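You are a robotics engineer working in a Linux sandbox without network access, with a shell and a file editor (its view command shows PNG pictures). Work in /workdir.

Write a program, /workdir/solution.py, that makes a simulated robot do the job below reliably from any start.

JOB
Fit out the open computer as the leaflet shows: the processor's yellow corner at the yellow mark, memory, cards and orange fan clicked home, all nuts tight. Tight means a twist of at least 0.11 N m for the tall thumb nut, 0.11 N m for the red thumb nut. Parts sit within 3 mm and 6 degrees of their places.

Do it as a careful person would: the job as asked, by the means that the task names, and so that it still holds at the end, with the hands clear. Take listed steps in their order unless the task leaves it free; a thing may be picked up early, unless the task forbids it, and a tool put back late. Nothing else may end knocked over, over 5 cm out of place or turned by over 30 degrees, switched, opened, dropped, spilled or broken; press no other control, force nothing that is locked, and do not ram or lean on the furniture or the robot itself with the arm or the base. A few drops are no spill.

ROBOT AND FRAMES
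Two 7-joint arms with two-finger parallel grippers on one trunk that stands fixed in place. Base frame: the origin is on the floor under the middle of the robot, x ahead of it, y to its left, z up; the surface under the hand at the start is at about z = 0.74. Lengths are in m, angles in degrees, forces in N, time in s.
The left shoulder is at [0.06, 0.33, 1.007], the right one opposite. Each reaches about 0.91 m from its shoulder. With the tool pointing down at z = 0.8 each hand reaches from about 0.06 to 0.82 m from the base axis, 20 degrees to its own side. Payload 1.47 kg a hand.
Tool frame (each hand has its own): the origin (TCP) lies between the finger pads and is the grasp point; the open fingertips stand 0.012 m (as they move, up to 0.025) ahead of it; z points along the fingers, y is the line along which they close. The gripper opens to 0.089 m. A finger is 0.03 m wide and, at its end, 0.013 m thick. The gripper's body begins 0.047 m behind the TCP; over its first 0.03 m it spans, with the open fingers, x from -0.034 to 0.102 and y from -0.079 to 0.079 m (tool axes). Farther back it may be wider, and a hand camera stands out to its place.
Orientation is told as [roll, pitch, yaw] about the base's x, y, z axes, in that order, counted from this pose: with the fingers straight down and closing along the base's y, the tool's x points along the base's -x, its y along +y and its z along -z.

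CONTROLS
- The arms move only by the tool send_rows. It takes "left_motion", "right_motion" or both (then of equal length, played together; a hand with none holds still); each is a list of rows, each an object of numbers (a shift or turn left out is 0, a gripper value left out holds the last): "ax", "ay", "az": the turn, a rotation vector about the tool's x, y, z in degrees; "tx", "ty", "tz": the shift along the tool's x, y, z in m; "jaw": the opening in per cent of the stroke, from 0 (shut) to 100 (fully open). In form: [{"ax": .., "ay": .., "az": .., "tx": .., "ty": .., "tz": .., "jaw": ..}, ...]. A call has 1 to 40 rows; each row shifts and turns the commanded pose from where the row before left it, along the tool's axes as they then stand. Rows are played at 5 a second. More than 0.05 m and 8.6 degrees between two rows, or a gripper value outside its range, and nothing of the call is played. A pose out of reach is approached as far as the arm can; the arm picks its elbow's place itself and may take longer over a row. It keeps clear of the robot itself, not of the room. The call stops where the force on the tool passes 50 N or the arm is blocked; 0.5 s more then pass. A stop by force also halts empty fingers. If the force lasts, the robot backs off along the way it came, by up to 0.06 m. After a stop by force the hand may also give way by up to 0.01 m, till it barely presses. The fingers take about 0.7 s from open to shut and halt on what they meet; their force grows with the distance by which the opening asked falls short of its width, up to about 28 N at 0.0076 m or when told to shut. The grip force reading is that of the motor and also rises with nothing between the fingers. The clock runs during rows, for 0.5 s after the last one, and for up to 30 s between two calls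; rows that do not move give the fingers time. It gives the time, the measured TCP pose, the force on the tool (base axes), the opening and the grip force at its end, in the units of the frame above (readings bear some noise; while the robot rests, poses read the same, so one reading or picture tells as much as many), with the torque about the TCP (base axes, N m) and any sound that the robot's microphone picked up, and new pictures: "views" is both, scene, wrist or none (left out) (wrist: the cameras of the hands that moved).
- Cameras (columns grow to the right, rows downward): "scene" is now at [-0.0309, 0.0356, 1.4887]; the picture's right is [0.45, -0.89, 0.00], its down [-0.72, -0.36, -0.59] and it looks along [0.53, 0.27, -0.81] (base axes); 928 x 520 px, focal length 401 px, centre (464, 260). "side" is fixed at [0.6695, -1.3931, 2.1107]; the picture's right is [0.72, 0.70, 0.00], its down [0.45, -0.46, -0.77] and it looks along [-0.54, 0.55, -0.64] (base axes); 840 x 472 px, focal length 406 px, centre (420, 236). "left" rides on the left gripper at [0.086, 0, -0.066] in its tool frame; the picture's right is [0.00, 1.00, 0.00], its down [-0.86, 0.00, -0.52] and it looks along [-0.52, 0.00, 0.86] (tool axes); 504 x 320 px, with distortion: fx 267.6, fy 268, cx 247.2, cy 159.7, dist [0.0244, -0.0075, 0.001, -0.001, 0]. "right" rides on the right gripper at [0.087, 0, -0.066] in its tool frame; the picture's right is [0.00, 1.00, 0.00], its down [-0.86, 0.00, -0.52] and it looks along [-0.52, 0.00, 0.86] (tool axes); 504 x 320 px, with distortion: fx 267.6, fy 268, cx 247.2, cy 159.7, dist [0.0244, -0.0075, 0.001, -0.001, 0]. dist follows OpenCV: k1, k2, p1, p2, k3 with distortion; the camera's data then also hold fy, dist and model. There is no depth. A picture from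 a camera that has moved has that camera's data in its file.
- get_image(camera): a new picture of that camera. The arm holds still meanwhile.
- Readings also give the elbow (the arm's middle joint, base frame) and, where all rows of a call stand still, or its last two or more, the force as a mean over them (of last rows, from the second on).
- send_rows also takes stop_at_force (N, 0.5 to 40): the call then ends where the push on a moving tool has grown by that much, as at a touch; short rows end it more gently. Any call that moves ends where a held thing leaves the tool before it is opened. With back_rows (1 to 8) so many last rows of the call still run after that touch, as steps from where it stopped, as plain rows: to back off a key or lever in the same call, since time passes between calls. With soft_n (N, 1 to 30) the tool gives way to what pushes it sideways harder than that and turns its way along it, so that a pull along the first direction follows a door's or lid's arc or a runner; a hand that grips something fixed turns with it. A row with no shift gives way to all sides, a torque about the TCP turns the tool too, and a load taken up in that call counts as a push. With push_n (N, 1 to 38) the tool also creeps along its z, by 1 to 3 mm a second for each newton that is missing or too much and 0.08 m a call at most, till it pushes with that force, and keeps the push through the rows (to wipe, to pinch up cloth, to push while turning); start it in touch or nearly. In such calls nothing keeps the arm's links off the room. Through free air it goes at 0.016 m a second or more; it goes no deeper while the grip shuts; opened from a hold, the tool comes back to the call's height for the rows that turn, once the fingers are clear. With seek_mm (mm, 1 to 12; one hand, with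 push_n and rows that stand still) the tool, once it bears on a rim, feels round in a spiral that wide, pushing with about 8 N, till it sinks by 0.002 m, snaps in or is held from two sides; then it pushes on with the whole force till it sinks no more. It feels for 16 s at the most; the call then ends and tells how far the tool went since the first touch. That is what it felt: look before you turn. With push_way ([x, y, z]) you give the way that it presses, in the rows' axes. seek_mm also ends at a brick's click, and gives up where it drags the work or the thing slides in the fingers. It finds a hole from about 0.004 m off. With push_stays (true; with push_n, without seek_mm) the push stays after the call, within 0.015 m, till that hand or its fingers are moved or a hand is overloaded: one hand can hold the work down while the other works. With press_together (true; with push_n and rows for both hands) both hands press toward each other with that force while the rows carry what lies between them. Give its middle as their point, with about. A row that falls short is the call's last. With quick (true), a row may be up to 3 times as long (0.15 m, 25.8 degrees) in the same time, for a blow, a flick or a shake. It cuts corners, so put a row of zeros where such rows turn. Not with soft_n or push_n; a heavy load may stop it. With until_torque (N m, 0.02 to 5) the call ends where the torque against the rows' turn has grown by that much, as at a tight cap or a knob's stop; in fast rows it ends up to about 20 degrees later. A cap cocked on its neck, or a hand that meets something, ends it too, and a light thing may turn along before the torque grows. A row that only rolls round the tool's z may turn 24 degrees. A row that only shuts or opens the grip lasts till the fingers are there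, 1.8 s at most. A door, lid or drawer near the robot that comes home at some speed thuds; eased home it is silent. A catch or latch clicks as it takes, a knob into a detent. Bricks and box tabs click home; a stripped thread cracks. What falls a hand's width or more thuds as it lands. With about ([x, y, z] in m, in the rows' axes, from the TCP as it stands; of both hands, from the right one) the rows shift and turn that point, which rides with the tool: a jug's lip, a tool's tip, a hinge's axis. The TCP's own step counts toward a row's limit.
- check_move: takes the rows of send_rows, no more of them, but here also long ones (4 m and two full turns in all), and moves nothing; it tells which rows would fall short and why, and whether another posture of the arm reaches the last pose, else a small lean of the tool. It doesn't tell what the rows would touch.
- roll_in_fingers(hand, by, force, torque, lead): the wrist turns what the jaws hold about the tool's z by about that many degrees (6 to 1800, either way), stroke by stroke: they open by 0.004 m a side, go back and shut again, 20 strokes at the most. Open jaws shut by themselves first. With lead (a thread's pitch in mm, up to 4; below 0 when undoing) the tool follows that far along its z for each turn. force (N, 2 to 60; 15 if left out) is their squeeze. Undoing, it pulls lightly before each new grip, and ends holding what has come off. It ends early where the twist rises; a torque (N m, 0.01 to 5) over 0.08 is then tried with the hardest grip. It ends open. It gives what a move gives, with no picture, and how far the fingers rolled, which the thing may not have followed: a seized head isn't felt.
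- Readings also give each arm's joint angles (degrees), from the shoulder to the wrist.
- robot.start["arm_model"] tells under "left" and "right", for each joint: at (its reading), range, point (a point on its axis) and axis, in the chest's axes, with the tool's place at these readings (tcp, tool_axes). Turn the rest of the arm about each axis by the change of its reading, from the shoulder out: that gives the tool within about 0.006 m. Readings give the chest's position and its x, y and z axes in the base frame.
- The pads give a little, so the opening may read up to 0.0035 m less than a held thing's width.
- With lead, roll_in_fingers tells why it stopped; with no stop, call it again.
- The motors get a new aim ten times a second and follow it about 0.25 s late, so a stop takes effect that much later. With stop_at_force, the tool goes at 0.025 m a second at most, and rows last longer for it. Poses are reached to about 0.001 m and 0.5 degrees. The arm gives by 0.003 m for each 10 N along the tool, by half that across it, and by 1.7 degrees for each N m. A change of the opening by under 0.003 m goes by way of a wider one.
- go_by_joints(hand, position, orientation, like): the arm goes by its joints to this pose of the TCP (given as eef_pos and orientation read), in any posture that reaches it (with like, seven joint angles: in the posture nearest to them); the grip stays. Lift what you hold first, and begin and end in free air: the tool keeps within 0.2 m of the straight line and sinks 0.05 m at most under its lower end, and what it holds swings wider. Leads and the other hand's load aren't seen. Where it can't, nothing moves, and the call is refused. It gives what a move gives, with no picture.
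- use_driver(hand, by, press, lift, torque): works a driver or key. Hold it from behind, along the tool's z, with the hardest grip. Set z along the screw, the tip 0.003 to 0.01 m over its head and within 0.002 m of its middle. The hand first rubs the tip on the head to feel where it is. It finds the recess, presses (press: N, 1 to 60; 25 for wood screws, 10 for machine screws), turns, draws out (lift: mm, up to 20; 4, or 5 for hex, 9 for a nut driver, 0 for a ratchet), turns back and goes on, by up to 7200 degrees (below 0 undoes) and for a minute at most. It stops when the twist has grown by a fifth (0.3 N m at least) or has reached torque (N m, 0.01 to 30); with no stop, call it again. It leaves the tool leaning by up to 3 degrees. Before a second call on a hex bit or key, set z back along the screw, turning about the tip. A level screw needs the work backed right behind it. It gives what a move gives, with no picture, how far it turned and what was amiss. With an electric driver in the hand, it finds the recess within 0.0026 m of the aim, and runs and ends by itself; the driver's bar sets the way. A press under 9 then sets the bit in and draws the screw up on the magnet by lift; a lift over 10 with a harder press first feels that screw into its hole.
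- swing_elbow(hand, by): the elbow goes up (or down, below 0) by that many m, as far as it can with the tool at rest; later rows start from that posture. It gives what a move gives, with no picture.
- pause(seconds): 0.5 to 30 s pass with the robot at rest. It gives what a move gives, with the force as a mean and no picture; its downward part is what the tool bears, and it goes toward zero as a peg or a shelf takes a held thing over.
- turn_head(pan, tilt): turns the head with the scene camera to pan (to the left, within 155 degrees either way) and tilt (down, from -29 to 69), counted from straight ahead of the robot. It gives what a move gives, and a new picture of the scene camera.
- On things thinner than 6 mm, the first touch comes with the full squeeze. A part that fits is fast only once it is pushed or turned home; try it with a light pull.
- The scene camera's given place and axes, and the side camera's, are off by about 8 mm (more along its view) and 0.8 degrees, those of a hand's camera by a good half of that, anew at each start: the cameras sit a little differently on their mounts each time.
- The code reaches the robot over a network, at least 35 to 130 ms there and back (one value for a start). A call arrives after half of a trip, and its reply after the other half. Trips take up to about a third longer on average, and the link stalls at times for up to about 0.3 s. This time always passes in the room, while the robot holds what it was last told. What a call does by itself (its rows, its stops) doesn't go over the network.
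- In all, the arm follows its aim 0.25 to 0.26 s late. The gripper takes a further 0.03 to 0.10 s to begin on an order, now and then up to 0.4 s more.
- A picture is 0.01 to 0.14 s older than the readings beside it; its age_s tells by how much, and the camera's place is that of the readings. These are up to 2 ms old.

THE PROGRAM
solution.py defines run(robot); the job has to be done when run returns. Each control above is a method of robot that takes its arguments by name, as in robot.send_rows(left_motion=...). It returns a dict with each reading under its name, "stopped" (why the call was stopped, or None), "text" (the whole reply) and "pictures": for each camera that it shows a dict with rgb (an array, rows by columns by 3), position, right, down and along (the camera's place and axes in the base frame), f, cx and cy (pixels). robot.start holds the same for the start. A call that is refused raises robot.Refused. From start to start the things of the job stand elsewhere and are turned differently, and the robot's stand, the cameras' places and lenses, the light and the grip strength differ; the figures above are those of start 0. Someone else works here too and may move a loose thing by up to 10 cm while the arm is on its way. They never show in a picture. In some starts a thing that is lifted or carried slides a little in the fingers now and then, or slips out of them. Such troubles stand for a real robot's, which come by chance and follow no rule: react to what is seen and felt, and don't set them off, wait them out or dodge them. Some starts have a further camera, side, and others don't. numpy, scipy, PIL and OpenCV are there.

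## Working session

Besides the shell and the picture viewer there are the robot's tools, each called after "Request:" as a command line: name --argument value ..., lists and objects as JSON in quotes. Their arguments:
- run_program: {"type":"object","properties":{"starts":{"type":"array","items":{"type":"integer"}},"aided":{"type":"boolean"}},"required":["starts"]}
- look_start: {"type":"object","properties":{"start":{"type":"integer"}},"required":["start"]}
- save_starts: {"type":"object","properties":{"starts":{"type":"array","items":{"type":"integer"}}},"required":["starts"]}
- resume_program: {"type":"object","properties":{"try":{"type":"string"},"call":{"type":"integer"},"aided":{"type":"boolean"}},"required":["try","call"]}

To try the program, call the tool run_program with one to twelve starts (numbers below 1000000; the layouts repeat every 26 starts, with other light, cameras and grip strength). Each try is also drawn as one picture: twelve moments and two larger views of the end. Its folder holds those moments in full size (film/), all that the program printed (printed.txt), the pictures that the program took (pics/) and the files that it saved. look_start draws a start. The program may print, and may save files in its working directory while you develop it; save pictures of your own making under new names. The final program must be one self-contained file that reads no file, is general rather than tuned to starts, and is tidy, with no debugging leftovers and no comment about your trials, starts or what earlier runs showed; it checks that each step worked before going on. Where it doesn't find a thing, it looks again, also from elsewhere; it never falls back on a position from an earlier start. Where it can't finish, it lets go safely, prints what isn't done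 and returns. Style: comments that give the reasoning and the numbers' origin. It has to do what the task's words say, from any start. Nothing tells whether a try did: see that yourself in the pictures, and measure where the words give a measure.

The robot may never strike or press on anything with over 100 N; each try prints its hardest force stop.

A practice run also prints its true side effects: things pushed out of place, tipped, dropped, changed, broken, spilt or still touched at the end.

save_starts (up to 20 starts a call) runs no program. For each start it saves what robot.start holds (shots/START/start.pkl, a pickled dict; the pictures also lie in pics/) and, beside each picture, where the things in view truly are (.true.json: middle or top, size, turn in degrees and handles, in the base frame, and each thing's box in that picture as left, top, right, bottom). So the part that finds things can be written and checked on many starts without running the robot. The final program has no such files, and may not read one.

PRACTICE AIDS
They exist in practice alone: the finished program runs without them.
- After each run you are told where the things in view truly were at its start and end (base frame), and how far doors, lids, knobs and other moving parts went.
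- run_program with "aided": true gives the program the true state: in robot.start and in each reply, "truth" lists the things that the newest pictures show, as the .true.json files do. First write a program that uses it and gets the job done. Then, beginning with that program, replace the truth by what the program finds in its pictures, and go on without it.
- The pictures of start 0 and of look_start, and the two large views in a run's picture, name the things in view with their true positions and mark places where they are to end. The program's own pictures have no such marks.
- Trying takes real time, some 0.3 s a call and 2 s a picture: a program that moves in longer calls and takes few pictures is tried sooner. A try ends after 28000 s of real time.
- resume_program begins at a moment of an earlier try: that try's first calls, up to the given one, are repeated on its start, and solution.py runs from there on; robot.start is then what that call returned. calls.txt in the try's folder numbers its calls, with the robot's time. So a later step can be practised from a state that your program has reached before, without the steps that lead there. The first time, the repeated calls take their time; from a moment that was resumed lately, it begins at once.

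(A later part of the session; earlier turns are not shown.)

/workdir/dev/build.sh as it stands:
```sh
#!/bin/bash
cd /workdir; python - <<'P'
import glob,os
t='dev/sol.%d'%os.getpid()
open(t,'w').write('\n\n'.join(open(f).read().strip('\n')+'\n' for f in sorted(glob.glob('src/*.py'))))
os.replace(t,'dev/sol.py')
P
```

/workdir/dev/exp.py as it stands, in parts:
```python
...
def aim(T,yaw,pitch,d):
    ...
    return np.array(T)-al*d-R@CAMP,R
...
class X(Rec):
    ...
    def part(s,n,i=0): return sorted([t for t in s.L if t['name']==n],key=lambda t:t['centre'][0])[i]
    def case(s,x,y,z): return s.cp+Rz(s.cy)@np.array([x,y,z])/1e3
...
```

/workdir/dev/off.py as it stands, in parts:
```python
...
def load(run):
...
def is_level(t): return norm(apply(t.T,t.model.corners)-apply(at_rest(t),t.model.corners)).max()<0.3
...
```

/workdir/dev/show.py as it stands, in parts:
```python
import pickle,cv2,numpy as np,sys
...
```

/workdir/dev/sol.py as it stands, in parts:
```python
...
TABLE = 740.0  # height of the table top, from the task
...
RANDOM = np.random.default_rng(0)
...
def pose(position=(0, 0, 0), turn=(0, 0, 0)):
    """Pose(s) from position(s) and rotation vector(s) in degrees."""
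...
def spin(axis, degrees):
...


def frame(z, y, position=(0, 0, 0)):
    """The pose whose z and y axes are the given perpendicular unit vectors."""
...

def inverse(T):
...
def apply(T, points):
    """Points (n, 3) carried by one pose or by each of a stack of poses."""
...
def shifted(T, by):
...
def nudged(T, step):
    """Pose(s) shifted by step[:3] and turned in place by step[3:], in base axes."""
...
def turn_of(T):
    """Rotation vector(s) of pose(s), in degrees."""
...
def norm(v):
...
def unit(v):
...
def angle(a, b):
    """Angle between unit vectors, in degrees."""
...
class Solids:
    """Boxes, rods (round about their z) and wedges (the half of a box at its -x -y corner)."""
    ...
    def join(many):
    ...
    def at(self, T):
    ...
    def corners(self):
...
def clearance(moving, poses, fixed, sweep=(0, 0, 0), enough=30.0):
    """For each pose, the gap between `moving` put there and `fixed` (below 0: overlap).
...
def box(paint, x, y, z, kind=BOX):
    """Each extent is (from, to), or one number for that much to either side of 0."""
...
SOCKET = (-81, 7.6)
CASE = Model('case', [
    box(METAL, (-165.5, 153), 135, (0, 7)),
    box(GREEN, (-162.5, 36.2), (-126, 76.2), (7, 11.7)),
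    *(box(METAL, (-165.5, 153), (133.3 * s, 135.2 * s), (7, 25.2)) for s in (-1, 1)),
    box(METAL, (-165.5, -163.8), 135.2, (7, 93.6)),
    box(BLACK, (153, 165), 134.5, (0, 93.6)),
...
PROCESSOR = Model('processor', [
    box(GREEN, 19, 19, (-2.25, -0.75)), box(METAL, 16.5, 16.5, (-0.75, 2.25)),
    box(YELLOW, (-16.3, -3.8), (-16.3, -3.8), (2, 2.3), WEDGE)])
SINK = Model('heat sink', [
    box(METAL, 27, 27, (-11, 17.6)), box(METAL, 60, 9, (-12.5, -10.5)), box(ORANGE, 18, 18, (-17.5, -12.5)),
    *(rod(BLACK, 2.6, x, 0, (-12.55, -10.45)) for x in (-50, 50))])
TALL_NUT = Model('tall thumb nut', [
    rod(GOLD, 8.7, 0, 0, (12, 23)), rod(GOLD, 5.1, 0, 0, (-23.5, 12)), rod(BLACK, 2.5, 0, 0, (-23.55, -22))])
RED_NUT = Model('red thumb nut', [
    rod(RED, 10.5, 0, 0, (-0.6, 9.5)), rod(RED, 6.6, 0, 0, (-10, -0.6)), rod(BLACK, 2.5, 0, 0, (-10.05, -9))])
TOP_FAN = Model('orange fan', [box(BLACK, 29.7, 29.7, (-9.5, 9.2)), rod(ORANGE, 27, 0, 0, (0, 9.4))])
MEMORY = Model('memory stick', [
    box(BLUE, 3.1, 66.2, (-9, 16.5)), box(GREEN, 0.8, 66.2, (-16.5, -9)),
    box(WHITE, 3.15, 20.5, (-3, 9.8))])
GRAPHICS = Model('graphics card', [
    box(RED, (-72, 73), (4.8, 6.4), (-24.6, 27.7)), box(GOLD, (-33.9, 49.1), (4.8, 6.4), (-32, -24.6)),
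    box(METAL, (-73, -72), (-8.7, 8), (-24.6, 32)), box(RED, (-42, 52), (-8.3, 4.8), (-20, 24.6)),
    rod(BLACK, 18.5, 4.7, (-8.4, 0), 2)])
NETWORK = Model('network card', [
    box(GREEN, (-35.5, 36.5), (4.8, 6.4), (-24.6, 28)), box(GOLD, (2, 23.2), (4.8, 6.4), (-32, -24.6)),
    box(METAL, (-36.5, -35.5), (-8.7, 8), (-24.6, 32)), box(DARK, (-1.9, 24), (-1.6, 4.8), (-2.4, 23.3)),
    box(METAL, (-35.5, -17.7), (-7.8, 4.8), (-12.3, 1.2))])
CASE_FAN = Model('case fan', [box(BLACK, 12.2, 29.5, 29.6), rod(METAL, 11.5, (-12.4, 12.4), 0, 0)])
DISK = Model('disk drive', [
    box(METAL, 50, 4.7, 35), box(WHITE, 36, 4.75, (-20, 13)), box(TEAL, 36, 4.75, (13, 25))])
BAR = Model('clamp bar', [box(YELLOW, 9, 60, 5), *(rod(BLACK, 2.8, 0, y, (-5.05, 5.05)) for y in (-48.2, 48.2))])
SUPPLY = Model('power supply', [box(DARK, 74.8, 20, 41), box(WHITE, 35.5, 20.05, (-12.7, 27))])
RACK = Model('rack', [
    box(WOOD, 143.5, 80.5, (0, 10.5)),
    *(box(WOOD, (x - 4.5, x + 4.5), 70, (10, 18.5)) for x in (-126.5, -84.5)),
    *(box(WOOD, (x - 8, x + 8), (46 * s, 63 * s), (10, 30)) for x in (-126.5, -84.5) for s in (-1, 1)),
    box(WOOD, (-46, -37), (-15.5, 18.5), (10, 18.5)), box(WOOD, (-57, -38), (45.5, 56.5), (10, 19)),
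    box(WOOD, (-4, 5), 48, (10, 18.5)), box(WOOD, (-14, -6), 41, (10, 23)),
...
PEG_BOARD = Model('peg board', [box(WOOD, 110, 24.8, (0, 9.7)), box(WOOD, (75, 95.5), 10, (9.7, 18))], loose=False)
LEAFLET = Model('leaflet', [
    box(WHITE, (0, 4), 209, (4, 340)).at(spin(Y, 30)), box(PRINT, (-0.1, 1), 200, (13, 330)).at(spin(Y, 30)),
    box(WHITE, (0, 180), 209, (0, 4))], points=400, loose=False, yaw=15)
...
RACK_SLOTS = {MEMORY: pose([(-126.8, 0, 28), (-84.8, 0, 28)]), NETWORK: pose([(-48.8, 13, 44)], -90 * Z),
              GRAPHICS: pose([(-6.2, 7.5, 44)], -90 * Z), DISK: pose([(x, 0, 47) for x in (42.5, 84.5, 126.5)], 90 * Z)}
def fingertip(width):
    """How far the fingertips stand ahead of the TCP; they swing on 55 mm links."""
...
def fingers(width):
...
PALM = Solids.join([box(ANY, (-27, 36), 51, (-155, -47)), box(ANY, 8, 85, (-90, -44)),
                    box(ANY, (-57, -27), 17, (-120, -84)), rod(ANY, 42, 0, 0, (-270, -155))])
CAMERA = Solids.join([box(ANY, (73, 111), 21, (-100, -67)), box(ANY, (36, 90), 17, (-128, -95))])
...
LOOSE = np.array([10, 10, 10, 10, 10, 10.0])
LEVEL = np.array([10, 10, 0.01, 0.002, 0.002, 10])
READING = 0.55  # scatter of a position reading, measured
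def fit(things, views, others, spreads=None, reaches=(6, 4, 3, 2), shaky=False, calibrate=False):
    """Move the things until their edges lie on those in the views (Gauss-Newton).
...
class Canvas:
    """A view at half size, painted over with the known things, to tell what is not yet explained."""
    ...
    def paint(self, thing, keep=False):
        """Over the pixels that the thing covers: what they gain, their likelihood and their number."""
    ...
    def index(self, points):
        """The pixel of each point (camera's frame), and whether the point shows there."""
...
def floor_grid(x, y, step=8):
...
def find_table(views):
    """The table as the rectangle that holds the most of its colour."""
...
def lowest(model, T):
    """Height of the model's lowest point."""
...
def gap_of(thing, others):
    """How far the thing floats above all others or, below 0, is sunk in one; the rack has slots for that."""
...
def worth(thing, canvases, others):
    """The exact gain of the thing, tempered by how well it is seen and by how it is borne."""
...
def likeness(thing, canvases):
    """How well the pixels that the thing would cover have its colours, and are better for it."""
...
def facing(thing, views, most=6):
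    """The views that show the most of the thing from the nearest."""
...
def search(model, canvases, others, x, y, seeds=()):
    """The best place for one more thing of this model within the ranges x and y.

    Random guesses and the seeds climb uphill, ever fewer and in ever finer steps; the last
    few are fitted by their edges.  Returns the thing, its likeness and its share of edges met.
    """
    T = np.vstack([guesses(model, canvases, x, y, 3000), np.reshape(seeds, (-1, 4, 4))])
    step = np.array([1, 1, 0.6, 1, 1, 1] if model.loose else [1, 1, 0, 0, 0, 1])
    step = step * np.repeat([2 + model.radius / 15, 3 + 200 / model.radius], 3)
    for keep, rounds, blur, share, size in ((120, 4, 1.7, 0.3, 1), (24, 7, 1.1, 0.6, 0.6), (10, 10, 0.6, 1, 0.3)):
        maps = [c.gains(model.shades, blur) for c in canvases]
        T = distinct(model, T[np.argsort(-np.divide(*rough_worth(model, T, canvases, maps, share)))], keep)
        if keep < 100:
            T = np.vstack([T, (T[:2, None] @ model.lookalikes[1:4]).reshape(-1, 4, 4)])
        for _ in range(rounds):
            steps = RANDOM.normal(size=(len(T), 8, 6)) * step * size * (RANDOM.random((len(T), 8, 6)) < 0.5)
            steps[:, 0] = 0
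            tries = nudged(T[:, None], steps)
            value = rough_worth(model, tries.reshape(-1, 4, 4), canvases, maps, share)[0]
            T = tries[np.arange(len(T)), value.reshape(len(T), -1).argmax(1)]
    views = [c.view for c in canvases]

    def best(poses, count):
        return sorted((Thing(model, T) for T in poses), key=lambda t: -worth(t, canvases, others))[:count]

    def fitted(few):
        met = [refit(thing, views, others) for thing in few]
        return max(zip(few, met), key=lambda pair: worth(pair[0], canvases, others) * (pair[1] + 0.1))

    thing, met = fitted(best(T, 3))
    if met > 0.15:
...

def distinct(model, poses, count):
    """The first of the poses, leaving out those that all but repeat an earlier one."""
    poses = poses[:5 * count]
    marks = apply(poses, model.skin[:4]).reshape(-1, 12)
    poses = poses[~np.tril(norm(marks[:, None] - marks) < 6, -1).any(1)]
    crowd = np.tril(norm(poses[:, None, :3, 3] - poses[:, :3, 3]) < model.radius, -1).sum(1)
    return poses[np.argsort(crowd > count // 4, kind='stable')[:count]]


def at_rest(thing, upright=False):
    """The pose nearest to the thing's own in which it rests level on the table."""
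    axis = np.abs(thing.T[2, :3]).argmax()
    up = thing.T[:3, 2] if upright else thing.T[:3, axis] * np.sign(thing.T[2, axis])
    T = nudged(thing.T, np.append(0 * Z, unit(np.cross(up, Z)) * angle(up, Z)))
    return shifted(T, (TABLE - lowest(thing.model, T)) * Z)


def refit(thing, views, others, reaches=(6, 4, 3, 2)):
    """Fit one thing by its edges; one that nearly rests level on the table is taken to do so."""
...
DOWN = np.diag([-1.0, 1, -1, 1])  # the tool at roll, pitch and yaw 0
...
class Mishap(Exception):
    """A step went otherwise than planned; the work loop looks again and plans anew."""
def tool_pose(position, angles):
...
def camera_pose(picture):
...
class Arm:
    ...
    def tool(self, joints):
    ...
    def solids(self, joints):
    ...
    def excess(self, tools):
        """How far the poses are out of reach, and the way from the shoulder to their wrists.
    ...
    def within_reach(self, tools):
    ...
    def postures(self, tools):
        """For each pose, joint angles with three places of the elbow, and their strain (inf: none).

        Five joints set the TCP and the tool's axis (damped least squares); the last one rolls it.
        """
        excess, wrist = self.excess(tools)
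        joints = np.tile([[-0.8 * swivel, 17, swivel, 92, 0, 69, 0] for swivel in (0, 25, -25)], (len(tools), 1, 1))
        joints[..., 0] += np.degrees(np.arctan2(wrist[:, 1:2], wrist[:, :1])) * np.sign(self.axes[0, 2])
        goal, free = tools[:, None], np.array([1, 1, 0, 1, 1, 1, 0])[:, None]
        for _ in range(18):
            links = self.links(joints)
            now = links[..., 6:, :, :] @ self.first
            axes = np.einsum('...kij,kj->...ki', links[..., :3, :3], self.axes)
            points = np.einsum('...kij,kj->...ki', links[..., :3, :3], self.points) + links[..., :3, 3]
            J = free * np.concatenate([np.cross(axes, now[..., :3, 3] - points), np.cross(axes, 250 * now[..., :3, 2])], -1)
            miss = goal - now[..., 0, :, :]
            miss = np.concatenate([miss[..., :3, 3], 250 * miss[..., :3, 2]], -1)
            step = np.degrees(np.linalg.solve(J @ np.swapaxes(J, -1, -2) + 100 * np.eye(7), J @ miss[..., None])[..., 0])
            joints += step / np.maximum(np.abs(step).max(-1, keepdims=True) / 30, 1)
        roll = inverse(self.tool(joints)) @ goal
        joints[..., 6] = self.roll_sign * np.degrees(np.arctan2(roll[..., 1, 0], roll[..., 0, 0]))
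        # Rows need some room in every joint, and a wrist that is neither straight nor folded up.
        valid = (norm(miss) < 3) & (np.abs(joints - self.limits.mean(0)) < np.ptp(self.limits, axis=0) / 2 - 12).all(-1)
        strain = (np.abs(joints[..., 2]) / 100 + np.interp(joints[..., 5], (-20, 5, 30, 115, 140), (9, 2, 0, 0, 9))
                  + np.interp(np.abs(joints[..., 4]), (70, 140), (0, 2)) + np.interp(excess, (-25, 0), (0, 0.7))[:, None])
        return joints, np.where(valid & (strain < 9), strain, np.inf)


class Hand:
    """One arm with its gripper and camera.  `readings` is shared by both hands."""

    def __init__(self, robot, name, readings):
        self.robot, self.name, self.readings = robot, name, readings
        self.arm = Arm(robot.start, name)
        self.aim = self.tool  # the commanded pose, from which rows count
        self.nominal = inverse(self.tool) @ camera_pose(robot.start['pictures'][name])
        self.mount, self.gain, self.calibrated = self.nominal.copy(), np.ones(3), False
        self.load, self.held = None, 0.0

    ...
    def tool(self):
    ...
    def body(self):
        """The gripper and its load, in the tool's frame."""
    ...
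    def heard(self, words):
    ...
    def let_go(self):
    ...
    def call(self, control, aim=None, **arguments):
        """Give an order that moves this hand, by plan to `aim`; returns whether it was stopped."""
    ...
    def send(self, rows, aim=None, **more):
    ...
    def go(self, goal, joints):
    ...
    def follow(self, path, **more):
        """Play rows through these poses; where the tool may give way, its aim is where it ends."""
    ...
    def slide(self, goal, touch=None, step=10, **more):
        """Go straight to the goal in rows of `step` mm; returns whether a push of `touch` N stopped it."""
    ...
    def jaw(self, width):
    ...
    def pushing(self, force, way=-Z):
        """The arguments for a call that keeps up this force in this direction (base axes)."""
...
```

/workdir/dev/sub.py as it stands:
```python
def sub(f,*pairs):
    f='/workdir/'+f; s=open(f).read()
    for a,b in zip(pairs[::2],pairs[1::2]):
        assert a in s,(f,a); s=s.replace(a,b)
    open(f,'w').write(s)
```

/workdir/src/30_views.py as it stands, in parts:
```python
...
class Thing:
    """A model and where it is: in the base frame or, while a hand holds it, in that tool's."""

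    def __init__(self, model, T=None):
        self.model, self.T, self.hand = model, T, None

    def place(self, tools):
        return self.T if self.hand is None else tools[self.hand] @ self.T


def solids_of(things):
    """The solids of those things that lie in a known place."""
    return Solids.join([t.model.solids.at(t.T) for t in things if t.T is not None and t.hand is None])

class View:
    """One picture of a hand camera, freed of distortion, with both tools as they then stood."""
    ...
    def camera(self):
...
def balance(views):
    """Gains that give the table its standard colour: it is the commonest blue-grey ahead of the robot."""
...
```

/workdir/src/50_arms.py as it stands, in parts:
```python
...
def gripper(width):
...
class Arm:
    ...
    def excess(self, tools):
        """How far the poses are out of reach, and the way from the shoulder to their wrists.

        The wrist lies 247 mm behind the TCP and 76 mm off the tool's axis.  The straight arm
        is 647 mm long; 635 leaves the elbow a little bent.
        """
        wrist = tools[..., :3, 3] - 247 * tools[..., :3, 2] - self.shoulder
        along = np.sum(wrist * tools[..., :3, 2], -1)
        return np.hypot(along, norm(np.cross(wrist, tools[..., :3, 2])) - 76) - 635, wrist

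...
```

```bash
cd /workdir && sed -i 's/is 647 mm long; 635 leaves/is 649 mm long; 635 leaves/' src/50_arms.py && cat > src/55_parts.py <<'EOF'
# ------------------------------------------------------------- handling parts
# A grip is the tool's pose in a part's frame.  One on a block under 7 mm high is `thin`:
# there the fingertips feel for what bears the part.
GRIP = np.dtype([('T', float, (4, 4)), ('width', float), ('cost', float), ('thin', bool)])
PAD = np.array([(x, 0, z) for x in np.arange(-14, 15, 2) for z in np.arange(-29, 0, 2)])  # from the tip


def pinch(model, across, sides, x, y, z, depths=(9, 14, 22, 32), spins=(0,)):
    """Grips that close along `across` on this block of the model and come in from its `sides`."""
    block = box(ANY, x, y, z)
    half, middle = block.half[0], block.T[0, :3, 3]
    width, grips = 2 * half @ np.abs(across), []
    for side in sides:
        along = np.cross(across, side)
        deep, long = 2 * half @ np.abs(side), half @ np.abs(along)
        offsets = (0,) if long < 12 or deep < 5 else np.array([0, -1, 1]) * (8 if long < 28 else long - 16)
        for depth, lean, offset, sign in itertools.product(
                set(np.minimum(depths, deep - (1.5 if deep < 7 else 3))), np.radians(range(-60, 61, 15)), offsets, (1, -1)):
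            tip = frame(along * np.sin(lean) - side * np.cos(lean), sign * across,
                        middle + side * (deep / 2 - depth + 14 * abs(np.sin(lean))))
            pad = apply(tip, PAD) - middle
            pad = pad[pad @ side < deep / 2]
            shift = along * (offset - np.mean(pad @ along))
            area = 4 * np.sum(np.abs((pad + shift) @ along) < long)
            # A wide patch near the middle of the part holds best against sliding and swinging.
            cost = 60 / np.sqrt(area) + abs(middle @ along + offset) / 25 + abs(lean)
            grips.append((shifted(tip, shift) @ pose(-fingertip(width) * Z), width, cost, deep < 7))
    grips = np.array(grips, GRIP)
    grips = grips[clearance(gripper(width + 1), grips['T'], model.solids, -60 * grips['T'][:, :3, 2]) > 0.15]
    grips, count = np.tile(grips, len(spins)), len(grips)
    grips['T'] = spin(Z, np.repeat(spins, count)) @ grips['T']
    return grips


class Kind:
    """How one kind of part is handled.

    pinches  the arguments of pinch() for each block that can be gripped
    rests    its axes that may point up when it is put down on the table
    depth    how far it sinks into its place, in mm
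    push     the force that seats it, in N; with `clicks`, until it clicks
    fall     from how far above its seat it may be let go, in mm
    lean     the most that the tool may lean while putting it in, in degrees
    turns    the turns about z under which it fits its place alike
    twins    other turns under which it looks and fits alike
    """

    def __init__(self, model, pinches, rests, depth, push=6, clicks=False, fall=1.5, lean=45, turns=(0, 180), twins=()):
        self.grips = np.concatenate([pinch(model, *arguments) for arguments in pinches])
        self.grips['cost'] -= self.grips['cost'].min()
        self.depth, self.push, self.clicks, self.fall, self.lean = depth, push, clicks, fall, lean
        self.turns, self.twins = spin(Z, turns), pose(turn=[0 * Z, *twins])
        self.rests = np.array([inverse(frame(up, np.roll(up, 2))) for up in rests])
        self.rests[:, 2, 3] = TABLE - lowest(model, self.rests)
        self.round, self.pairs = len(turns) > 4, {}


AXES = (Z, -Z, X, -X, Y, -Y)
ABOUT_Y, ROUND = AXES[:4], range(0, 180, 30)
KINDS = {model: Kind(model, *arguments, **more) for model, arguments, more in (
    (PROCESSOR, ([(across, (Z, -Z), 19, 19, 2.25) for across in (X, Y)], (Z, -Z), 4),
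     dict(push=3, fall=4, lean=0, turns=(0,))),
    (SINK, ([(across, (Z, -Z), 27, 27, (-11, 17.6), (14, 22)) for across in (X, Y)], (Z, -Z), 8.5), dict(lean=30)),
    (TALL_NUT, ([(Y, (Z, X, -X), 8.7, 8.7, (7, 23), (22,), ROUND)], (Z,), 6), dict(lean=0, turns=range(0, 360, 30))),
    (RED_NUT, ([(Y, (Z,), 10.5, 10.5, (-4.5, 9.5), (22,), ROUND), (Y, (-Z, X, -X), 10.5, 10.5, (-10, 9.5), (22,), ROUND)],
               (Z, -Z), 6), dict(lean=0, turns=range(0, 360, 30))),
    (TOP_FAN, ([(across, (Z, -Z), 29.7, 29.7, 9.4, (14,)) for across in (X, Y)], AXES, 5),
     dict(push=15, clicks=True, lean=30, turns=(0, 90, 180, 270))),
    (MEMORY, ([(Y, ABOUT_Y, 66.2, 3.1, (-9, 16.5), (14, 20)), (Z, (Y, -Y), 66.2, 3.1, 16.5)], (Y, -Y), 4),
     dict(push=15, clicks=True, lean=30)),
    (NETWORK, ([(Y, (Z, -Z, X), (-1.9, 24), (-1.6, 6.4), (-2.4, 23.3), (14, 22)),
                (X, (-Y,), (-36.5, 24), (-1.6, 4.8), (-2.4, 23.3)), (X, (Y,), 36.5, (-4, 6.4), 24),
                (Z, (Y,), (2, 23.2), (-4, 6.4), (-32, 28))], (-Y,), 4), dict(push=15, clicks=True, turns=(0,))),
    (GRAPHICS, ([(Y, (Z, -Z, X), (-42, 52), (-8.4, 6.4), (-20, 24.6), (14, 22, 32)),
                 (Z, (-Y,), (-42, 52), (-8.3, 4.8), (-20, 24.6), (14,)),
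                 (Z, (Y,), (-33.9, 49.1), (-6, 6.4), (-32, 27.7))], (Y, -Y), 4), dict(push=15, clicks=True, turns=(0,))),
    (CASE_FAN, ([(X, (Z, Y, -Y), 12.4, 29.5, 29.6, (14, 22, 32)), (Y, (Z, X, -X), 12.4, 29.5, 29.6, (14, 22))], AXES, 20),
     dict(fall=3, twins=(90 * X, 180 * X, -90 * X))),
    (DISK, ([(Y, ABOUT_Y, 50, 4.75, 35, (14, 22, 32)), (Z, (Y, -Y), 50, 4.75, 35)], (Y, -Y), 25), dict(fall=9)),
    (BAR, ([(X, (Z, -Z), 9, 60, 5.05), (Z, (X, -X), 9, 40, 5.05, (14,))], ABOUT_Y, 16), dict(fall=3, twins=(180 * X,))),
    (SUPPLY, ([(Y, ABOUT_Y, 74.8, 20.05, 41, (22, 32, 42)), (Z, (Y, -Y), 74.8, 20.05, 41, (32,))], AXES, 17), dict(fall=3)))}

# The leaflet's steps: each part with the place of its middle in the case's frame.  Of the disks
# the middle one goes first, while there is still room for the fingers on both sides of it.
STEPS = [(model, pose(home)) for model, home in (
    (PROCESSOR, (*SOCKET, 17)), (SINK, (*SOCKET, 37)), (TALL_NUT, (-31, 7.6, 50)), (TALL_NUT, (-131, 7.6, 50)),
    (TOP_FAN, (*SOCKET, 60.5)), (MEMORY, (-1.7, 7.6, 31)), (MEMORY, (22.3, 7.6, 31)),
    (NETWORK, (-124.7, -118.4, 46)), (GRAPHICS, (-88.5, -74.3, 46)),
    (CASE_FAN, (121.3, -16.4, 37)), (CASE_FAN, (121.3, -92.9, 37)),
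    (DISK, (94.3, 69.7, 42)), (DISK, (94.3, 45.7, 42)), (DISK, (94.3, 93.7, 42)), (BAR, (66.3, 69.7, 82)),
    (RED_NUT, (66.3, 21.5, 97)), (RED_NUT, (66.3, 117.9, 97)), (SUPPLY, (-80.8, 102, 48)))]
EOF
cat > tmp/g.py <<'EOF'
import sys,time; sys.path.insert(0,'/workdir/dev')
t=time.process_time()
from off import *
print(time.process_time()-t)
for m,k in KINDS.items():
    g=k.grips; b=g[g['cost'].argmin()]
    print(m.name,len(g),dict(zip(*np.unique(g['width'].round(1),return_counts=True))),'best',b['T'][:3,3],b['T'][:3,2],b['width'],'max',g['cost'].max().round(1), k.rests[:,2,3]-740)
EOF
python tmp/g.py | sed 's/np.float64//g; s/np.int64//g'
```

```text
3.317470298
processor 72 {(38.0): (72)} best [ 0.   0.  23.3] [ 0.  0. -1.] 38.0 max 10.4 [2.25 2.3 ]
heat sink 314 {(54.0): (314)} best [ 0.    0.   17.54] [ 0.  0. -1.] 54.0 max 2.8 [17.5 17.6]
tall thumb nut 324 {(17.4): (324)} best [ 0.    0.   34.96] [ 0.  0. -1.] 17.4 max 2.0 [23.55]
red thumb nut 432 {(21.0): (432)} best [  0.     0.   -18.44] [0. 0. 1.] 21.0 max 2.7 [10.05  9.5 ]
orange fan 216 {(59.4): (216)} best [ 0.    0.   16.33] [ 0.  0. -1.] 59.4 max 2.5 [ 9.5  9.4 29.7 29.7 29.7 29.7]
memory stick 444 {(6.2): (360), (33.0): (84)} best [70.84  0.    3.75] [-1.  0.  0.] 6.2 max 12.3 [66.2 66.2]
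network card 402 {(8.0): (288), (60.0): (18), (60.5): (42), (73.0): (54)} best [26.73  2.4  10.45] [-1.  0.  0.] 8.0 max 10.8 [8.]
graphics card 586 {(14.8): (427), (44.6): (53), (59.7): (106)} best [44.94 -1.    2.3 ] [-1.  0.  0.] 14.8 max 6.6 [8.7 8. ]
case fan 810 {(24.8): (486), (59.0): (324)} best [ 0.    0.   22.46] [ 0.  0. -1.] 24.8 max 3.9 [29.6 29.6 12.4 12.4 29.5 29.5]
disk drive 744 {(9.5): (636), (70.0): (108)} best [ 0.    0.   27.79] [ 0.  0. -1.] 9.5 max 8.2 [4.75 4.75]
clamp bar 216 {(10.1): (108), (18.0): (108)} best [19.82  0.    0.  ] [-1.  0.  0.] 10.1 max 7.4 [5.05 5.05 9.   9.  ]
power supply 624 {(40.1): (544), (82.0): (80)} best [ 0.    0.   32.85] [ 0.  0. -1.] 40.1 max 4.0 [41.   41.   74.8  74.8  20.05 20.05]
```

```bash
cd /workdir && python - <<'EOF'
import sys; sys.path.insert(0,'dev')
from sub import sub
sub('src/55_parts.py',"""            # A wide patch near the middle of the part holds best against sliding and swinging.
            cost = 60 / np.sqrt(area) + abs(middle @ along + offset) / 25 + abs(lean)
""","""            cost = 60 / np.sqrt(area) + abs(offset) / 50 + abs(lean) / 2  # a wide patch holds best
""")
sub('src/30_views.py','''    """A model and where it is: in the base frame or, while a hand holds it, in that tool's."""

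    def __init__(self, model, T=None):
        self.model, self.T, self.hand = model, T, None
''','''    """A model and where it is: in the base frame or, while a hand holds it, in that tool's."""

    def __init__(self, model, T=None):
        self.model, self.T, self.hand = model, T, None
        self.seat = None  # its pose in the case's frame, once it is built in
        self.last = None  # where it was before it was lost
        self.sure = False  # whether its pose is good enough to grip it by
        self.failed = []  # hands and grips that came to nothing

    def lose(self):
        self.last, self.T, self.seat, self.sure = self.T, None, None, False
''')
EOF
cat > src/60_bench.py <<'EOF'
# ------------------------------------------------------------------ the bench
HIGH = TABLE + 120  # hands travel above this; the tallest things, the red nuts, end 107 mm up
FAR = 3000
CLUTTER = box(ANY, FAR, FAR, (0, HIGH - 12))
PARKED = {'left': tool_pose((350, 550, 1120), (0, 0, 90)), 'right': tool_pose((300, -350, 1150), (0, 0, 90))}
# Three poses from which the left camera takes in all of the table ahead of its shoulder.
OVERVIEW = [tool_pose((455, 275, 1100), (0, 0, 40)), tool_pose((485, 355, 1100), (0, 0, -40)),
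            tool_pose((480, 300, 1110), (0, 20, 180))]
VIEW_TURNS = (spin(Z, range(0, 360, 30))[:, None]
              @ pose(turn=[-15 * Y, 0 * Y, 15 * Y, 30 * Y, 10 * Y + 20 * X, 10 * Y - 20 * X]) @ DOWN).reshape(-1, 4, 4)
# Joint steps that lift the tool and that draw it in, both without tilting it.
LIFT, TUCK = np.array([[0, -1, 0, 0, 0, 1, 0], [0, -1, 0, 1, 0, 0, 0]])


class Bench:
    """Both hands and all that is known of the table, with the ways to move among it."""

    def __init__(self, robot):
        readings = dict(robot.start)
        self.robot = robot
        self.hands = self.left, self.right = [Hand(robot, name, readings) for name in PARKED]
        self.case = Thing(CASE)
        self.things = [self.case] + [Thing(model) for model in (
            RACK, PEG_BOARD, LEAFLET, *sorted((model for model, _ in STEPS), key=lambda m: -m.area * len(m.skin)))]
        self.room = Solids.join([box(ANY, FAR, FAR, (0, TABLE)),
                                 *(rod(ANY, 75, *hand.arm.shoulder[:2], (0, 900)) for hand in self.hands)])
        self.x = self.y = None  # the table's extent

    @property
    def known(self):
        return [t for t in self.things if t.T is not None]

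    def other(self, hand):
        return self.hands[hand is self.left]

    def place(self, thing):
        return thing.place({hand: hand.tool for hand in self.hands})

    def obstacles(self, *but):
        return Solids.join([self.room] + [t.model.solids.at(t.T) for t in self.known if t not in but and not t.hand])

    def set_table(self, table):
        """Keep out of what stands round the table: walls, a cabinet and the next table's things."""
        self.things.insert(0, table)
        self.x, self.y = (x0, x1), (y0, y1) = np.array([table.model.corners.min(0), table.model.corners.max(0)]).T[:2]
        self.room = Solids.join([
            self.room, box(ANY, (x1, FAR), FAR, FAR), box(ANY, FAR, (y1 + 20, FAR), FAR),
            box(ANY, (-FAR, x0 - 10), (450, FAR), TABLE + 160), box(ANY, FAR, (-FAR, y0 - 85), TABLE + 12),
            box(ANY, (x0 + 295, FAR), (-FAR, y0 - 45), TABLE + 65), box(ANY, (x0 + 315, FAR), (-FAR, y0 - 70), TABLE + 235)])

    def passable(self, hand, start, end, fixed):
        """Whether the arm gets from one posture to the other, clear of everything.

        go_by_joints would take another way if this one strayed by 200 mm or sank by 50 mm.
        """
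        share = np.linspace(0, 1, int(np.abs(end - start).max() / 4) + 3)[:, None]
        links = hand.arm.links(start + share * (end - start))
        tools = links[:, 6] @ hand.arm.first
        path = tools[:, :3, 3]
        if (norm(path - path[0] - share * (path[-1] - path[0])).max() > 150 or path[:, 2].min() < path[[0, -1], 2].min() - 35
                or np.any((end < hand.arm.limits[0]) | (end > hand.arm.limits[1]))):
            return False
        gaps = np.min([clearance(hand.body(), tools, fixed), *(clearance(hand.arm.limbs[k], links[:, k], fixed) for k in (3, 5))], 0)
        return gaps.min() > min(8, gaps[0] - 1, gaps[-1] - 1) and gaps[-1] > 0

    def travel(self, hand, goal, alone=True):
        """Take the hand through free air to the goal; if it works `alone`, the other one is parked first."""
        other = self.other(hand)
        if alone:
            self.park(other)
        fixed = Solids.join([CLUTTER, self.obstacles(), other.body().at(other.tool), other.arm.solids(other.joints)])
        ends, strain = (a[0] for a in hand.arm.postures(goal[None]))
        strain = strain + np.abs(ends - hand.joints).max(1) / 200
        detours = [lift * LIFT + tuck * TUCK for tuck in (0, 20, 40) for lift in (0, 6, 14)]
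        for end in ends[np.argsort(strain)[:np.isfinite(strain).sum()]]:
            for detour, shares in itertools.product(detours, ((), (0.5,), (0, 0.5, 1))):
                stops = [hand.joints + share * (end - hand.joints) + detour for share in shares]
                if all(self.passable(hand, a, b, fixed) for a, b in zip([hand.joints] + stops, stops + [end])):
                    try:
                        for stop in stops:
                            hand.go(hand.arm.tool(stop), stop)
                        return hand.go(goal, end)
                    except self.robot.Refused:
                        continue
        raise Mishap('there is no free way for the arm')

    def park(self, hand):
        if norm(hand.tool[:3, 3] - PARKED[hand.name][:3, 3]) > 20:
            self.travel(hand, PARKED[hand.name], alone=False)

    def gate(self, hand, tool, way):
        """The pose along `way` from the tool pose at which the hand and its load are high enough to travel."""
        low = apply(tool, hand.body().corners().reshape(-1, 3))[:, 2].min()
        return hand.arm.within_reach(shifted(tool, way * max(HIGH + 4 - low, 0) / max(way[2], 0.4)))

    def rise(self, hand):
        """Up to travelling height: a load goes straight up, empty fingers back along their own axis."""
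        gate = self.gate(hand, hand.aim, Z if hand.load else -hand.aim[:3, 2])
        if gate[2, 3] > hand.aim[2, 3] + 6 and hand.slide(gate, touch=16):
            raise Mishap('the hand caught on something as it rose')
EOF
cat > src/62_eyes.py <<'EOF'
STILL = np.array([4, 4, 0.2, 0.3, 0.3, 4])  # a thing that was measured and should not have moved
HELD = np.array([3, 0.3, 3, 1, 5, 1])  # in the tool's axes: the pads fix all but two slides and a swing


class Eyes:
    """Takes pictures with the hand cameras and keeps the bench's things up to date by them."""

    def __init__(self, bench):
        self.bench = bench

    def look(self, hand):
        picture = hand.picture()
        tools = {h: h.tool for h in self.bench.hands}
        tools[hand] = camera_pose(picture) @ inverse(hand.nominal)
        robot = Solids.join([part for h, T in tools.items() for part in (
            fingers(h.width).at(T), PALM.at(T), h.arm.solids(h.joints))] + [CAMERA.at(tools[self.bench.other(hand)])])
        robot.half = robot.half + 1
        view = View(picture, hand, tools, robot, hand.mount)
        view.gain = hand.gain
        return view

    def look_at(self, hand, spots, distance):
        """One view of each spot, from directions that differ and that nothing blocks."""
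        views, sight = [], VIEW_TURNS[:, :3, :3] @ hand.mount[:3, :3] @ unit(Z - 0.15 * Y)
        scales = np.repeat([1, 1.25, 1.6], len(sight))
        turns, sight = np.tile(VIEW_TURNS, (3, 1, 1)), np.tile(sight, (3, 1))
        for spot in spots:
            tools = shifted(turns, spot - (distance * scales)[:, None] * sight - turns[:, :3, :3] @ hand.mount[:3, 3])
            cameras = tools @ hand.mount
            fixed = self.bench.obstacles()
            joints, strain = hand.arm.postures(tools)
            cost = (strain + np.abs(joints - hand.joints).max(2) / 150).min(1) + 3 * scales
            cost[clearance(hand.body(), tools, Solids.join([CLUTTER, fixed])) < 15] = np.inf
            cost += 2 * (clearance(box(ANY, 1, 1, 1), np.tile(pose(spot + 30 * Z), (len(sight), 1, 1)), fixed, -200 * sight) < 0)
            for view in views:
                alike = norm(unit(view.camera[:3, 3] - spot) + sight) + norm(view.camera[:3, 0] - cameras[:, :3, 0]) / 4
                cost += 3 * np.exp(-(alike / 0.6) ** 2) * (norm(view.camera[:3, 3] - spot) < 1.5 * distance)
            for k in np.argsort(cost)[:min(np.isfinite(cost).sum(), 4)]:
                try:
                    self.bench.travel(hand, tools[k])
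                except Mishap:
                    continue
                views.append(self.look(hand))
                break
        return views

    def cover(self, hand):
        """Views of all the table, row by row; each shows about 560 x 360 mm of it."""
        xs, ys = (np.linspace(a + 80, b - 80, n) for (a, b), n in ((self.bench.x, 3), (self.bench.y, 6)))
        return self.look_at(hand, [np.array([x, y, TABLE]) for k, y in enumerate(ys) for x in xs[::(-1) ** k]], 290)

    def identify(self, views, wanted, x, y):
        """Search the views for those things; the clearest finds come first, and explain their pixels."""
        bench = self.bench
        canvases = [Canvas(view, bench.known) for view in views]
        rack = next(t for t in bench.things if t.model is RACK)
        for least, floating in ((0.55, 8), (0.42, 8), (0.3, 25)):
            for thing in [t for t in wanted if t.T is None]:
                model, seeds = thing.model, [] if thing.last is None else [thing.last @ spin(Z, (0, 180))]
                if model in RACK_SLOTS and rack.T is not None:
                    seeds += [T @ RACK_SLOTS[model] for T in rack.T @ spin(Z, (0, 180))]
                found, like, met = search(model, canvases, bench.known, x, y, np.vstack(seeds) if seeds else ())
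                if like > 0.3 and met > least and -10 < gap_of(found, bench.known) < floating if model.loose else met > least / 2:
                    thing.T = upright(found)
                    thing.sure = met > 0.6 and thing.T[2, 2] > 0.9995
                    for canvas in canvases:
                        canvas.paint(thing, keep=True)

    def survey(self):
        """Find the table, the case and everything else, and calibrate the left camera on them."""
        bench, hand = self.bench, self.bench.left
        views = []
        for goal in OVERVIEW:
            bench.travel(hand, goal)
            views.append(self.look(hand))
        hand.gain[:] = balance(views)
        bench.set_table(find_table(views))
        x, y = bench.x + (-30, 30), bench.y + (-30, 30)
        # Until the leaflet is found, the hands keep off the back of the table, where it leans.
        room, bench.room = bench.room, Solids.join([bench.room, box(ANY, (bench.x[0] + 430, FAR), FAR, TABLE + 310)])
        self.identify(views, [bench.case], x, y)
        if bench.case.T is None:
            self.identify(self.cover(hand), [bench.case], x, y)
        if bench.case.T is None:
            raise Mishap('the case is nowhere to be seen')
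        views += self.look_at(hand, apply(bench.case.T, np.array([(-90, 40, 0), (-90, -60, 0), (60, -60, 0), (60, 60, 0)])), 260)
        fit([bench.case], views, bench.known, [LEVEL], (16, 12, 8, 5), calibrate=True)
        more = self.cover(hand)
        fit([bench.case], views + more, bench.known, [LEVEL], (6, 4, 3, 2), shaky=True, calibrate=True)
        self.identify(views[:3] + more, bench.things, x, y)
        self.settle_rack(views[:3] + more, x, y)
        things = bench.known[1:]
        fit(things, views + more, bench.known, [LEVEL if is_level(t) else LOOSE for t in things], (3, 2), shaky=True, calibrate=True)
        if any(t.model is LEAFLET for t in things):
            bench.room = room
        hand.calibrated = True

    def settle_rack(self, views, x, y):
        """The rack shows best once the parts in it are explained; their slots tell which way it is turned."""
        bench = self.bench
        rack = next(t for t in bench.things if t.model is RACK)
        if rack.T is not None:
            rack.lose()
        self.identify(views, [rack], x, y)
        if rack.T is not None:
            rack.T = max(rack.T @ spin(Z, (0, 180)), key=lambda T: sum(
                norm((T @ RACK_SLOTS[t.model] - t.T)[:, :3, 3]).min() < 20 for t in bench.known if t.model in RACK_SLOTS))
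            refit(rack, views, bench.known)

    def calibrate(self, hand):
        """The right camera is calibrated on what the left one has measured, when it is first needed."""
        if not hand.calibrated:
            bench = self.bench
            corner = min(apply(bench.case.T, CASE.corners * (0.7, 0.7, 0)), key=lambda p: norm(p - hand.arm.shoulder))
            views = self.look_at(hand, [corner + step for step in (0 * X, 120 * X, 120 * X - 150 * Y, -150 * Y, 60 * X - 50 * Y)], 280)
            hand.gain[:] = balance(views)
            things = [t for t in bench.known[1:] if t.model is not LEAFLET and not t.hand]
            fit(things, views, bench.known, [STILL / 20] * len(things), (12, 8, 5, 3, 2), shaky=True, calibrate=True)
            hand.calibrated = True

    def review(self, views):
        """Mark as lost the loose things whose colours are plainly missing where they should show."""
        bench = self.bench
        canvases = [Canvas(view, bench.known) for view in views]
        for thing in bench.known:
            if thing.model.loose and not thing.hand and thing.seat is None:
                _, like, pixels = np.sum([c.paint(thing) for c in canvases], 0)
                if like < -0.5 * pixels - 100:
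                    thing.lose()

    def locate(self, thing, views):
        """Measure anew a thing that should be where it was; if it is not, it is lost."""
        for spread, reaches in ((HELD if thing.hand else STILL, (8, 5, 3, 2)), (LOOSE, (24, 16, 10, 6, 4, 2))):
            first = thing.T
            met = fit([thing], views, self.bench.known, [spread], reaches, shaky=True)[0]
            if met > 0.35:
                return
            thing.T = first
        if not thing.hand:
            thing.lose()
        raise Mishap(f'the {thing.model.name} is not where it was')

    def locate_case(self, views):
        bench = self.bench
        if fit([bench.case], views, bench.known, [LEVEL / (5, 5, 1, 1, 1, 10)], (8, 5, 3, 2), shaky=True)[0] < 0.25:
            raise Mishap('the case is not where it was')
        for thing in bench.things:
            if thing.seat is not None:
                thing.T = bench.case.T @ thing.seat
EOF
```

```text
(no output)
```

```bash
cd /workdir && python - <<'EOF'
import sys,re; sys.path.insert(0,'dev')
from sub import sub
s=open('src/40_search.py').read()
i=s.index("    views = [c.view for c in canvases]\n\n    def best")
j=s.index("def distinct(")
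s=s[:i]+'''    return polish(model, T, canvases, others)


def polish(model, poses, canvases, others):
    """Fit the best few of the poses, then the lookalikes of the winner, by their edges."""
    views = [c.view for c in canvases]

    def best(poses, count):
        return sorted((Thing(model, T) for T in poses), key=lambda t: -worth(t, canvases, others))[:count]

    def fitted(few):
        met = [refit(thing, views, others) for thing in few]
        return max(zip(few, met), key=lambda pair: worth(pair[0], canvases, others) * (pair[1] + 0.1))

    thing, met = fitted(best(poses, 3))
    if met > 0.15:
        thing, met = fitted(best(thing.T @ model.lookalikes, 2) + [Thing(model, at_rest(thing, upright=True))])
    return thing, likeness(thing, canvases), met


'''+s[j:]
i=s.index("def at_rest(")
s=s[:i]+'''def levelled(thing, upright=False):
    """The level pose that is nearest to the thing's own."""
    axis = np.abs(thing.T[2, :3]).argmax()
    up = thing.T[:3, 2] if upright else thing.T[:3, axis] * np.sign(thing.T[2, axis])
    return nudged(thing.T, np.append(0 * Z, unit(np.cross(up, Z)) * angle(up, Z)))


def at_rest(thing, upright=False):
    T = levelled(thing, upright)
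    return shifted(T, (TABLE - lowest(thing.model, T)) * Z)


def stray(thing, T):
    """How far the corners of the thing are from where the pose would have them."""
    return norm(apply(thing.T, thing.model.corners) - apply(T, thing.model.corners)).max()


def freedom(thing):
    """How a thing may move in a fit: one that nearly rests on the table, or is nearly level, is set so."""
    for T, most, spread in ((at_rest(thing), 2.5 if thing.model.loose else np.inf, LEVEL), (levelled(thing), 1.0, PLUMB)):
        if stray(thing, T) < most:
            thing.T = T
            return spread
    return LOOSE


def refit(thing, views, others, reaches=(6, 4, 3, 2)):
    """Fit one thing by its edges."""
    views = facing(thing, views)
    if thing.model.loose:
        fit([thing], views, others, reaches=reaches)
        reaches = (2,)
    return fit([thing], views, others, [freedom(thing)], reaches)[0]
'''
s=s.replace("""    Random guesses and the seeds climb uphill, ever fewer and in ever finer steps; the last
    few are fitted by their edges.  Returns the thing, its likeness and its share of edges met.
""","""    Random guesses and the seeds climb uphill, ever fewer and in ever finer steps.
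    Returns the thing, its likeness and its share of edges met.
""")
open('src/40_search.py','w').write(s)
sub('src/35_fit.py',"LEVEL = np.array([10, 10, 0.01, 0.002, 0.002, 10])","PLUMB = np.array([10, 10, 10, 0.002, 0.002, 10])\nLEVEL = np.array([10, 10, 0.01, 0.002, 0.002, 10])")
sub('src/50_arms.py',"""        return joints, np.where(valid & (strain < 9), strain, np.inf)
""","""        return joints, np.where(valid & (strain < 9), strain, np.inf)

    def course(self, *tools):
        \"\"\"As postures, for the first of several stacks of poses that rows have to pass through.\"\"\"
        joints, strain = (a.reshape(len(tools), -1, *a.shape[1:]) for a in self.postures(np.vstack(tools)))
        return joints[0], np.where(np.ptp(joints, axis=0).max(-1) < 100, strain.mean(0), np.inf)
""","""        self.mount, self.gain, self.calibrated = self.nominal.copy(), np.ones(3), False
""","""        self.mount, self.gain = self.nominal.copy(), np.ones(3)
""")
sub('src/60_bench.py',"""    def travel(self, hand, goal, alone=True):
        \"\"\"Take the hand through free air to the goal; if it works `alone`, the other one is parked first.\"\"\"
""","""    def travel(self, hand, goal, *then, alone=True):
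        \"\"\"Take the hand through free air to the goal, in a posture from which rows reach the poses `then`.

        If it works `alone`, the other hand is parked first.
        \"\"\"
""","""hand.arm.postures(goal[None]))""","""hand.arm.course(*(T[None] for T in (goal, *then))))""",
"""        gate = self.gate(hand, hand.aim, Z if hand.load else -hand.aim[:3, 2])
        if gate[2, 3] > hand.aim[2, 3] + 6 and hand.slide(gate, touch=16):
""","""        beside = not hand.load and norm((hand.aim - self.other(hand).aim)[:3, 3]) < APART - 20
        gate = self.gate(hand, hand.aim @ pose(-APART * beside * Z), Z if hand.load else -hand.aim[:3, 2])
        if norm((gate - hand.aim)[:3, 3]) > 6 and hand.slide(gate, touch=16):
""","""FAR = 3000
""","""APART = 140  # go_by_joints refuses to bring the two hands much closer than this
FAR = 3000
""")
EOF
cat > src/62_eyes.py <<'EOF'
# --------------------------------------------------------------------- looking
# How far a thing may be from where it is thought to be, in mm and degrees.
STILL = np.array([4, 4, 0.2, 0.3, 0.3, 4])  # measured before, and not touched since
HELD = np.array([3, 0.3, 3, 1, 5, 1])  # in the tool's axes: the pads fix all but two slides and a swing
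SEATED = np.array([2, 2, 2, 3, 3, 3])
DRIFT = np.array([1.5, 1.5, 0.01, 0.002, 0.002, 0.5])  # the case stands loose and creeps as parts go in
SLIDES = np.array([(x, 0, z, 0, swing, 0) for x, z, swing in (
    (0, 5, 0), (0, 10, 0), (6, 0, 0), (-6, 0, 0), (0, 2, 10), (0, 2, -10))], float)


def upright(thing):
    """Of the poses in which a part looks alike, the one with z most nearly up; a lying nut gets a level y."""
    if thing.model not in KINDS:
        return thing.T
    kind = KINDS[thing.model]
    T = max(thing.T @ kind.twins, key=lambda T: T[2, 2])
    return T @ spin(Z, np.degrees(np.arctan2(T[2, 1], T[2, 0]))) if kind.round and abs(T[2, 2]) < 0.99 else T


class Eyes:
    """Takes pictures with the hand cameras and keeps the bench's things up to date by them."""

    def __init__(self, bench):
        self.bench = bench

    def look(self, hand):
        picture = hand.picture()
        tools = {h: h.tool for h in self.bench.hands}
        tools[hand] = camera_pose(picture) @ inverse(hand.nominal)
        robot = Solids.join([part for h, T in tools.items() for part in (
            fingers(h.width).at(T), PALM.at(T), h.arm.solids(h.joints))] + [CAMERA.at(tools[self.bench.other(hand)])])
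        robot.half = robot.half + 1
        view = View(picture, hand, tools, robot, hand.mount)
        view.gain = hand.gain
        return view

    def look_at(self, hand, spots, distance):
        """One view of each spot, from directions that differ and that nothing blocks."""
        turns, scales = np.tile(VIEW_TURNS, (3, 1, 1)), np.repeat([1, 1.25, 1.6], len(VIEW_TURNS))
        sight = (turns @ hand.mount)[:, :3, :3] @ unit(Z - 0.15 * Y)  # the fingers hide the picture's foot
        fixed, views = self.bench.obstacles(), []
        for spot in spots:
            tools = shifted(turns, spot - (distance * scales)[:, None] * sight - turns[:, :3, :3] @ hand.mount[:3, 3])
            joints, strain = hand.arm.postures(tools)
            cost = (strain + np.abs(joints - hand.joints).max(2) / 150).min(1) + 3 * scales
            cost[clearance(hand.body(), tools, Solids.join([CLUTTER, fixed])) < 15] = np.inf
            cost += 2 * (clearance(box(ANY, 1, 1, 1), pose(spot - 30 * sight), fixed, -200 * sight) < 0)
            for view in views:
                toward = view.camera[:3, 3] - spot
                apart = norm(unit(toward) + sight) + norm(view.camera[:3, 0] - (tools @ hand.mount)[:, :3, 0]) / 4
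                cost += 3 * np.exp(-(apart / 0.6) ** 2) * (norm(toward) < 1.5 * distance)
            for k in np.argsort(cost)[:min(np.isfinite(cost).sum(), 4)]:
                try:
                    self.bench.travel(hand, tools[k])
                except Mishap:
                    continue
                views.append(self.look(hand))
                break
        return views

    def cover(self, hand):
        """Views of all the table, row by row; each shows about 560 x 360 mm of it."""
        xs, ys = (np.linspace(a + 80, b - 80, n) for (a, b), n in ((self.bench.x, 3), (self.bench.y, 6)))
        return self.look_at(hand, [np.array([x, y, TABLE]) for k, y in enumerate(ys) for x in xs[::(-1) ** k]], 290)

    def identify(self, views, wanted, near=None):
        """Search the views for those of the things that are lost, all over the table or `near` a spot.

        The clearest finds are taken first, and the pixels that they explain count no more.
        """
        bench = self.bench
        x, y = (bench.x + (-30, 30), bench.y + (-30, 30)) if near is None else near[:2, None] + (-170, 170)
        canvases = [Canvas(view, bench.known) for view in views]
        for least, floating in ((0.55, 8), (0.42, 8), (0.3, 25)):
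            for thing in [t for t in wanted if t.T is None and t.seat is None]:
                model, seeds = thing.model, [] if thing.last is None else [*thing.last @ spin(Z, (0, 180))]
                if model in RACK_SLOTS and bench.rack.T is not None:
                    seeds += [slot for T in bench.rack.T @ spin(Z, (0, 180)) for slot in T @ RACK_SLOTS[model]]
                found, like, met = search(model, canvases, bench.known, x, y, seeds)
                if like > 0.3 and met > least and -10 < gap_of(found, bench.known) < floating if model.loose else met > least / 2:
                    thing.T = upright(found)
                    thing.sure = not model.loose or met > 0.6 and thing.T[2, 2] > 0.9995 and model.radius > 30
                    for canvas in canvases:
                        canvas.paint(thing, keep=True)

    def survey(self):
        """Find the table, the case and everything else, and calibrate the cameras on them."""
        bench, hand = self.bench, self.bench.left
        views = []
        for goal in OVERVIEW:
            bench.travel(hand, goal)
            views.append(self.look(hand))
        hand.gain[:] = balance(views)
        bench.set_table(find_table(views))
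        # Until the leaflet is found, the hands keep off the back of the table, where it leans.
        room, bench.room = bench.room, Solids.join([bench.room, box(ANY, (bench.x[0] + 430, FAR), FAR, TABLE + 310)])
        views += self.cover(hand)
        self.identify(views, [bench.case])
        if bench.case.T is None:
            raise Mishap('the case is nowhere to be seen')
        close = self.look_at(hand, apply(bench.case.T, np.array([(-90, 40, 0), (-90, -60, 0), (60, -60, 0), (60, 60, 0)])), 260)
        fit([bench.case], views[:3] + close, bench.known, [LEVEL], (16, 12, 8, 5), calibrate=True)
        fit([bench.case], views + close, bench.known, [LEVEL], (6, 4, 3, 2), shaky=True, calibrate=True)
        self.identify(views, bench.things)
        self.settle_rack(views)
        things = bench.known[1:]
        fit(things, views + close, bench.known, [freedom(t) for t in things], (3, 2), shaky=True, calibrate=True)
        if any(t.model is LEAFLET for t in things):
            bench.room = room
        # The right camera is calibrated on what the left one has measured.
        corner = min(apply(bench.case.T, CASE.corners * (0.7, 0.7, 0)), key=lambda p: norm(p - bench.right.arm.shoulder))
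        views = self.look_at(bench.right, corner + np.array([0 * X, 120 * X, 60 * X - 50 * Y, 150 * (X - Y), -150 * Y]), 280)
        bench.right.gain[:] = balance(views)
        things = [t for t in things if t.model is not LEAFLET]
        fit(things, views, bench.known, [STILL / 20] * len(things), (12, 8, 5, 3, 2), shaky=True, calibrate=True)

    def settle_rack(self, views):
        """The rack shows best once the parts in it are explained; their slots tell which way it is turned."""
        bench, rack = self.bench, self.bench.rack
        if rack.T is not None:
            rack.lose()
        self.identify(views, [rack])
        if rack.T is not None:
            rack.T = max(rack.T @ spin(Z, (0, 180)), key=lambda T: sum(
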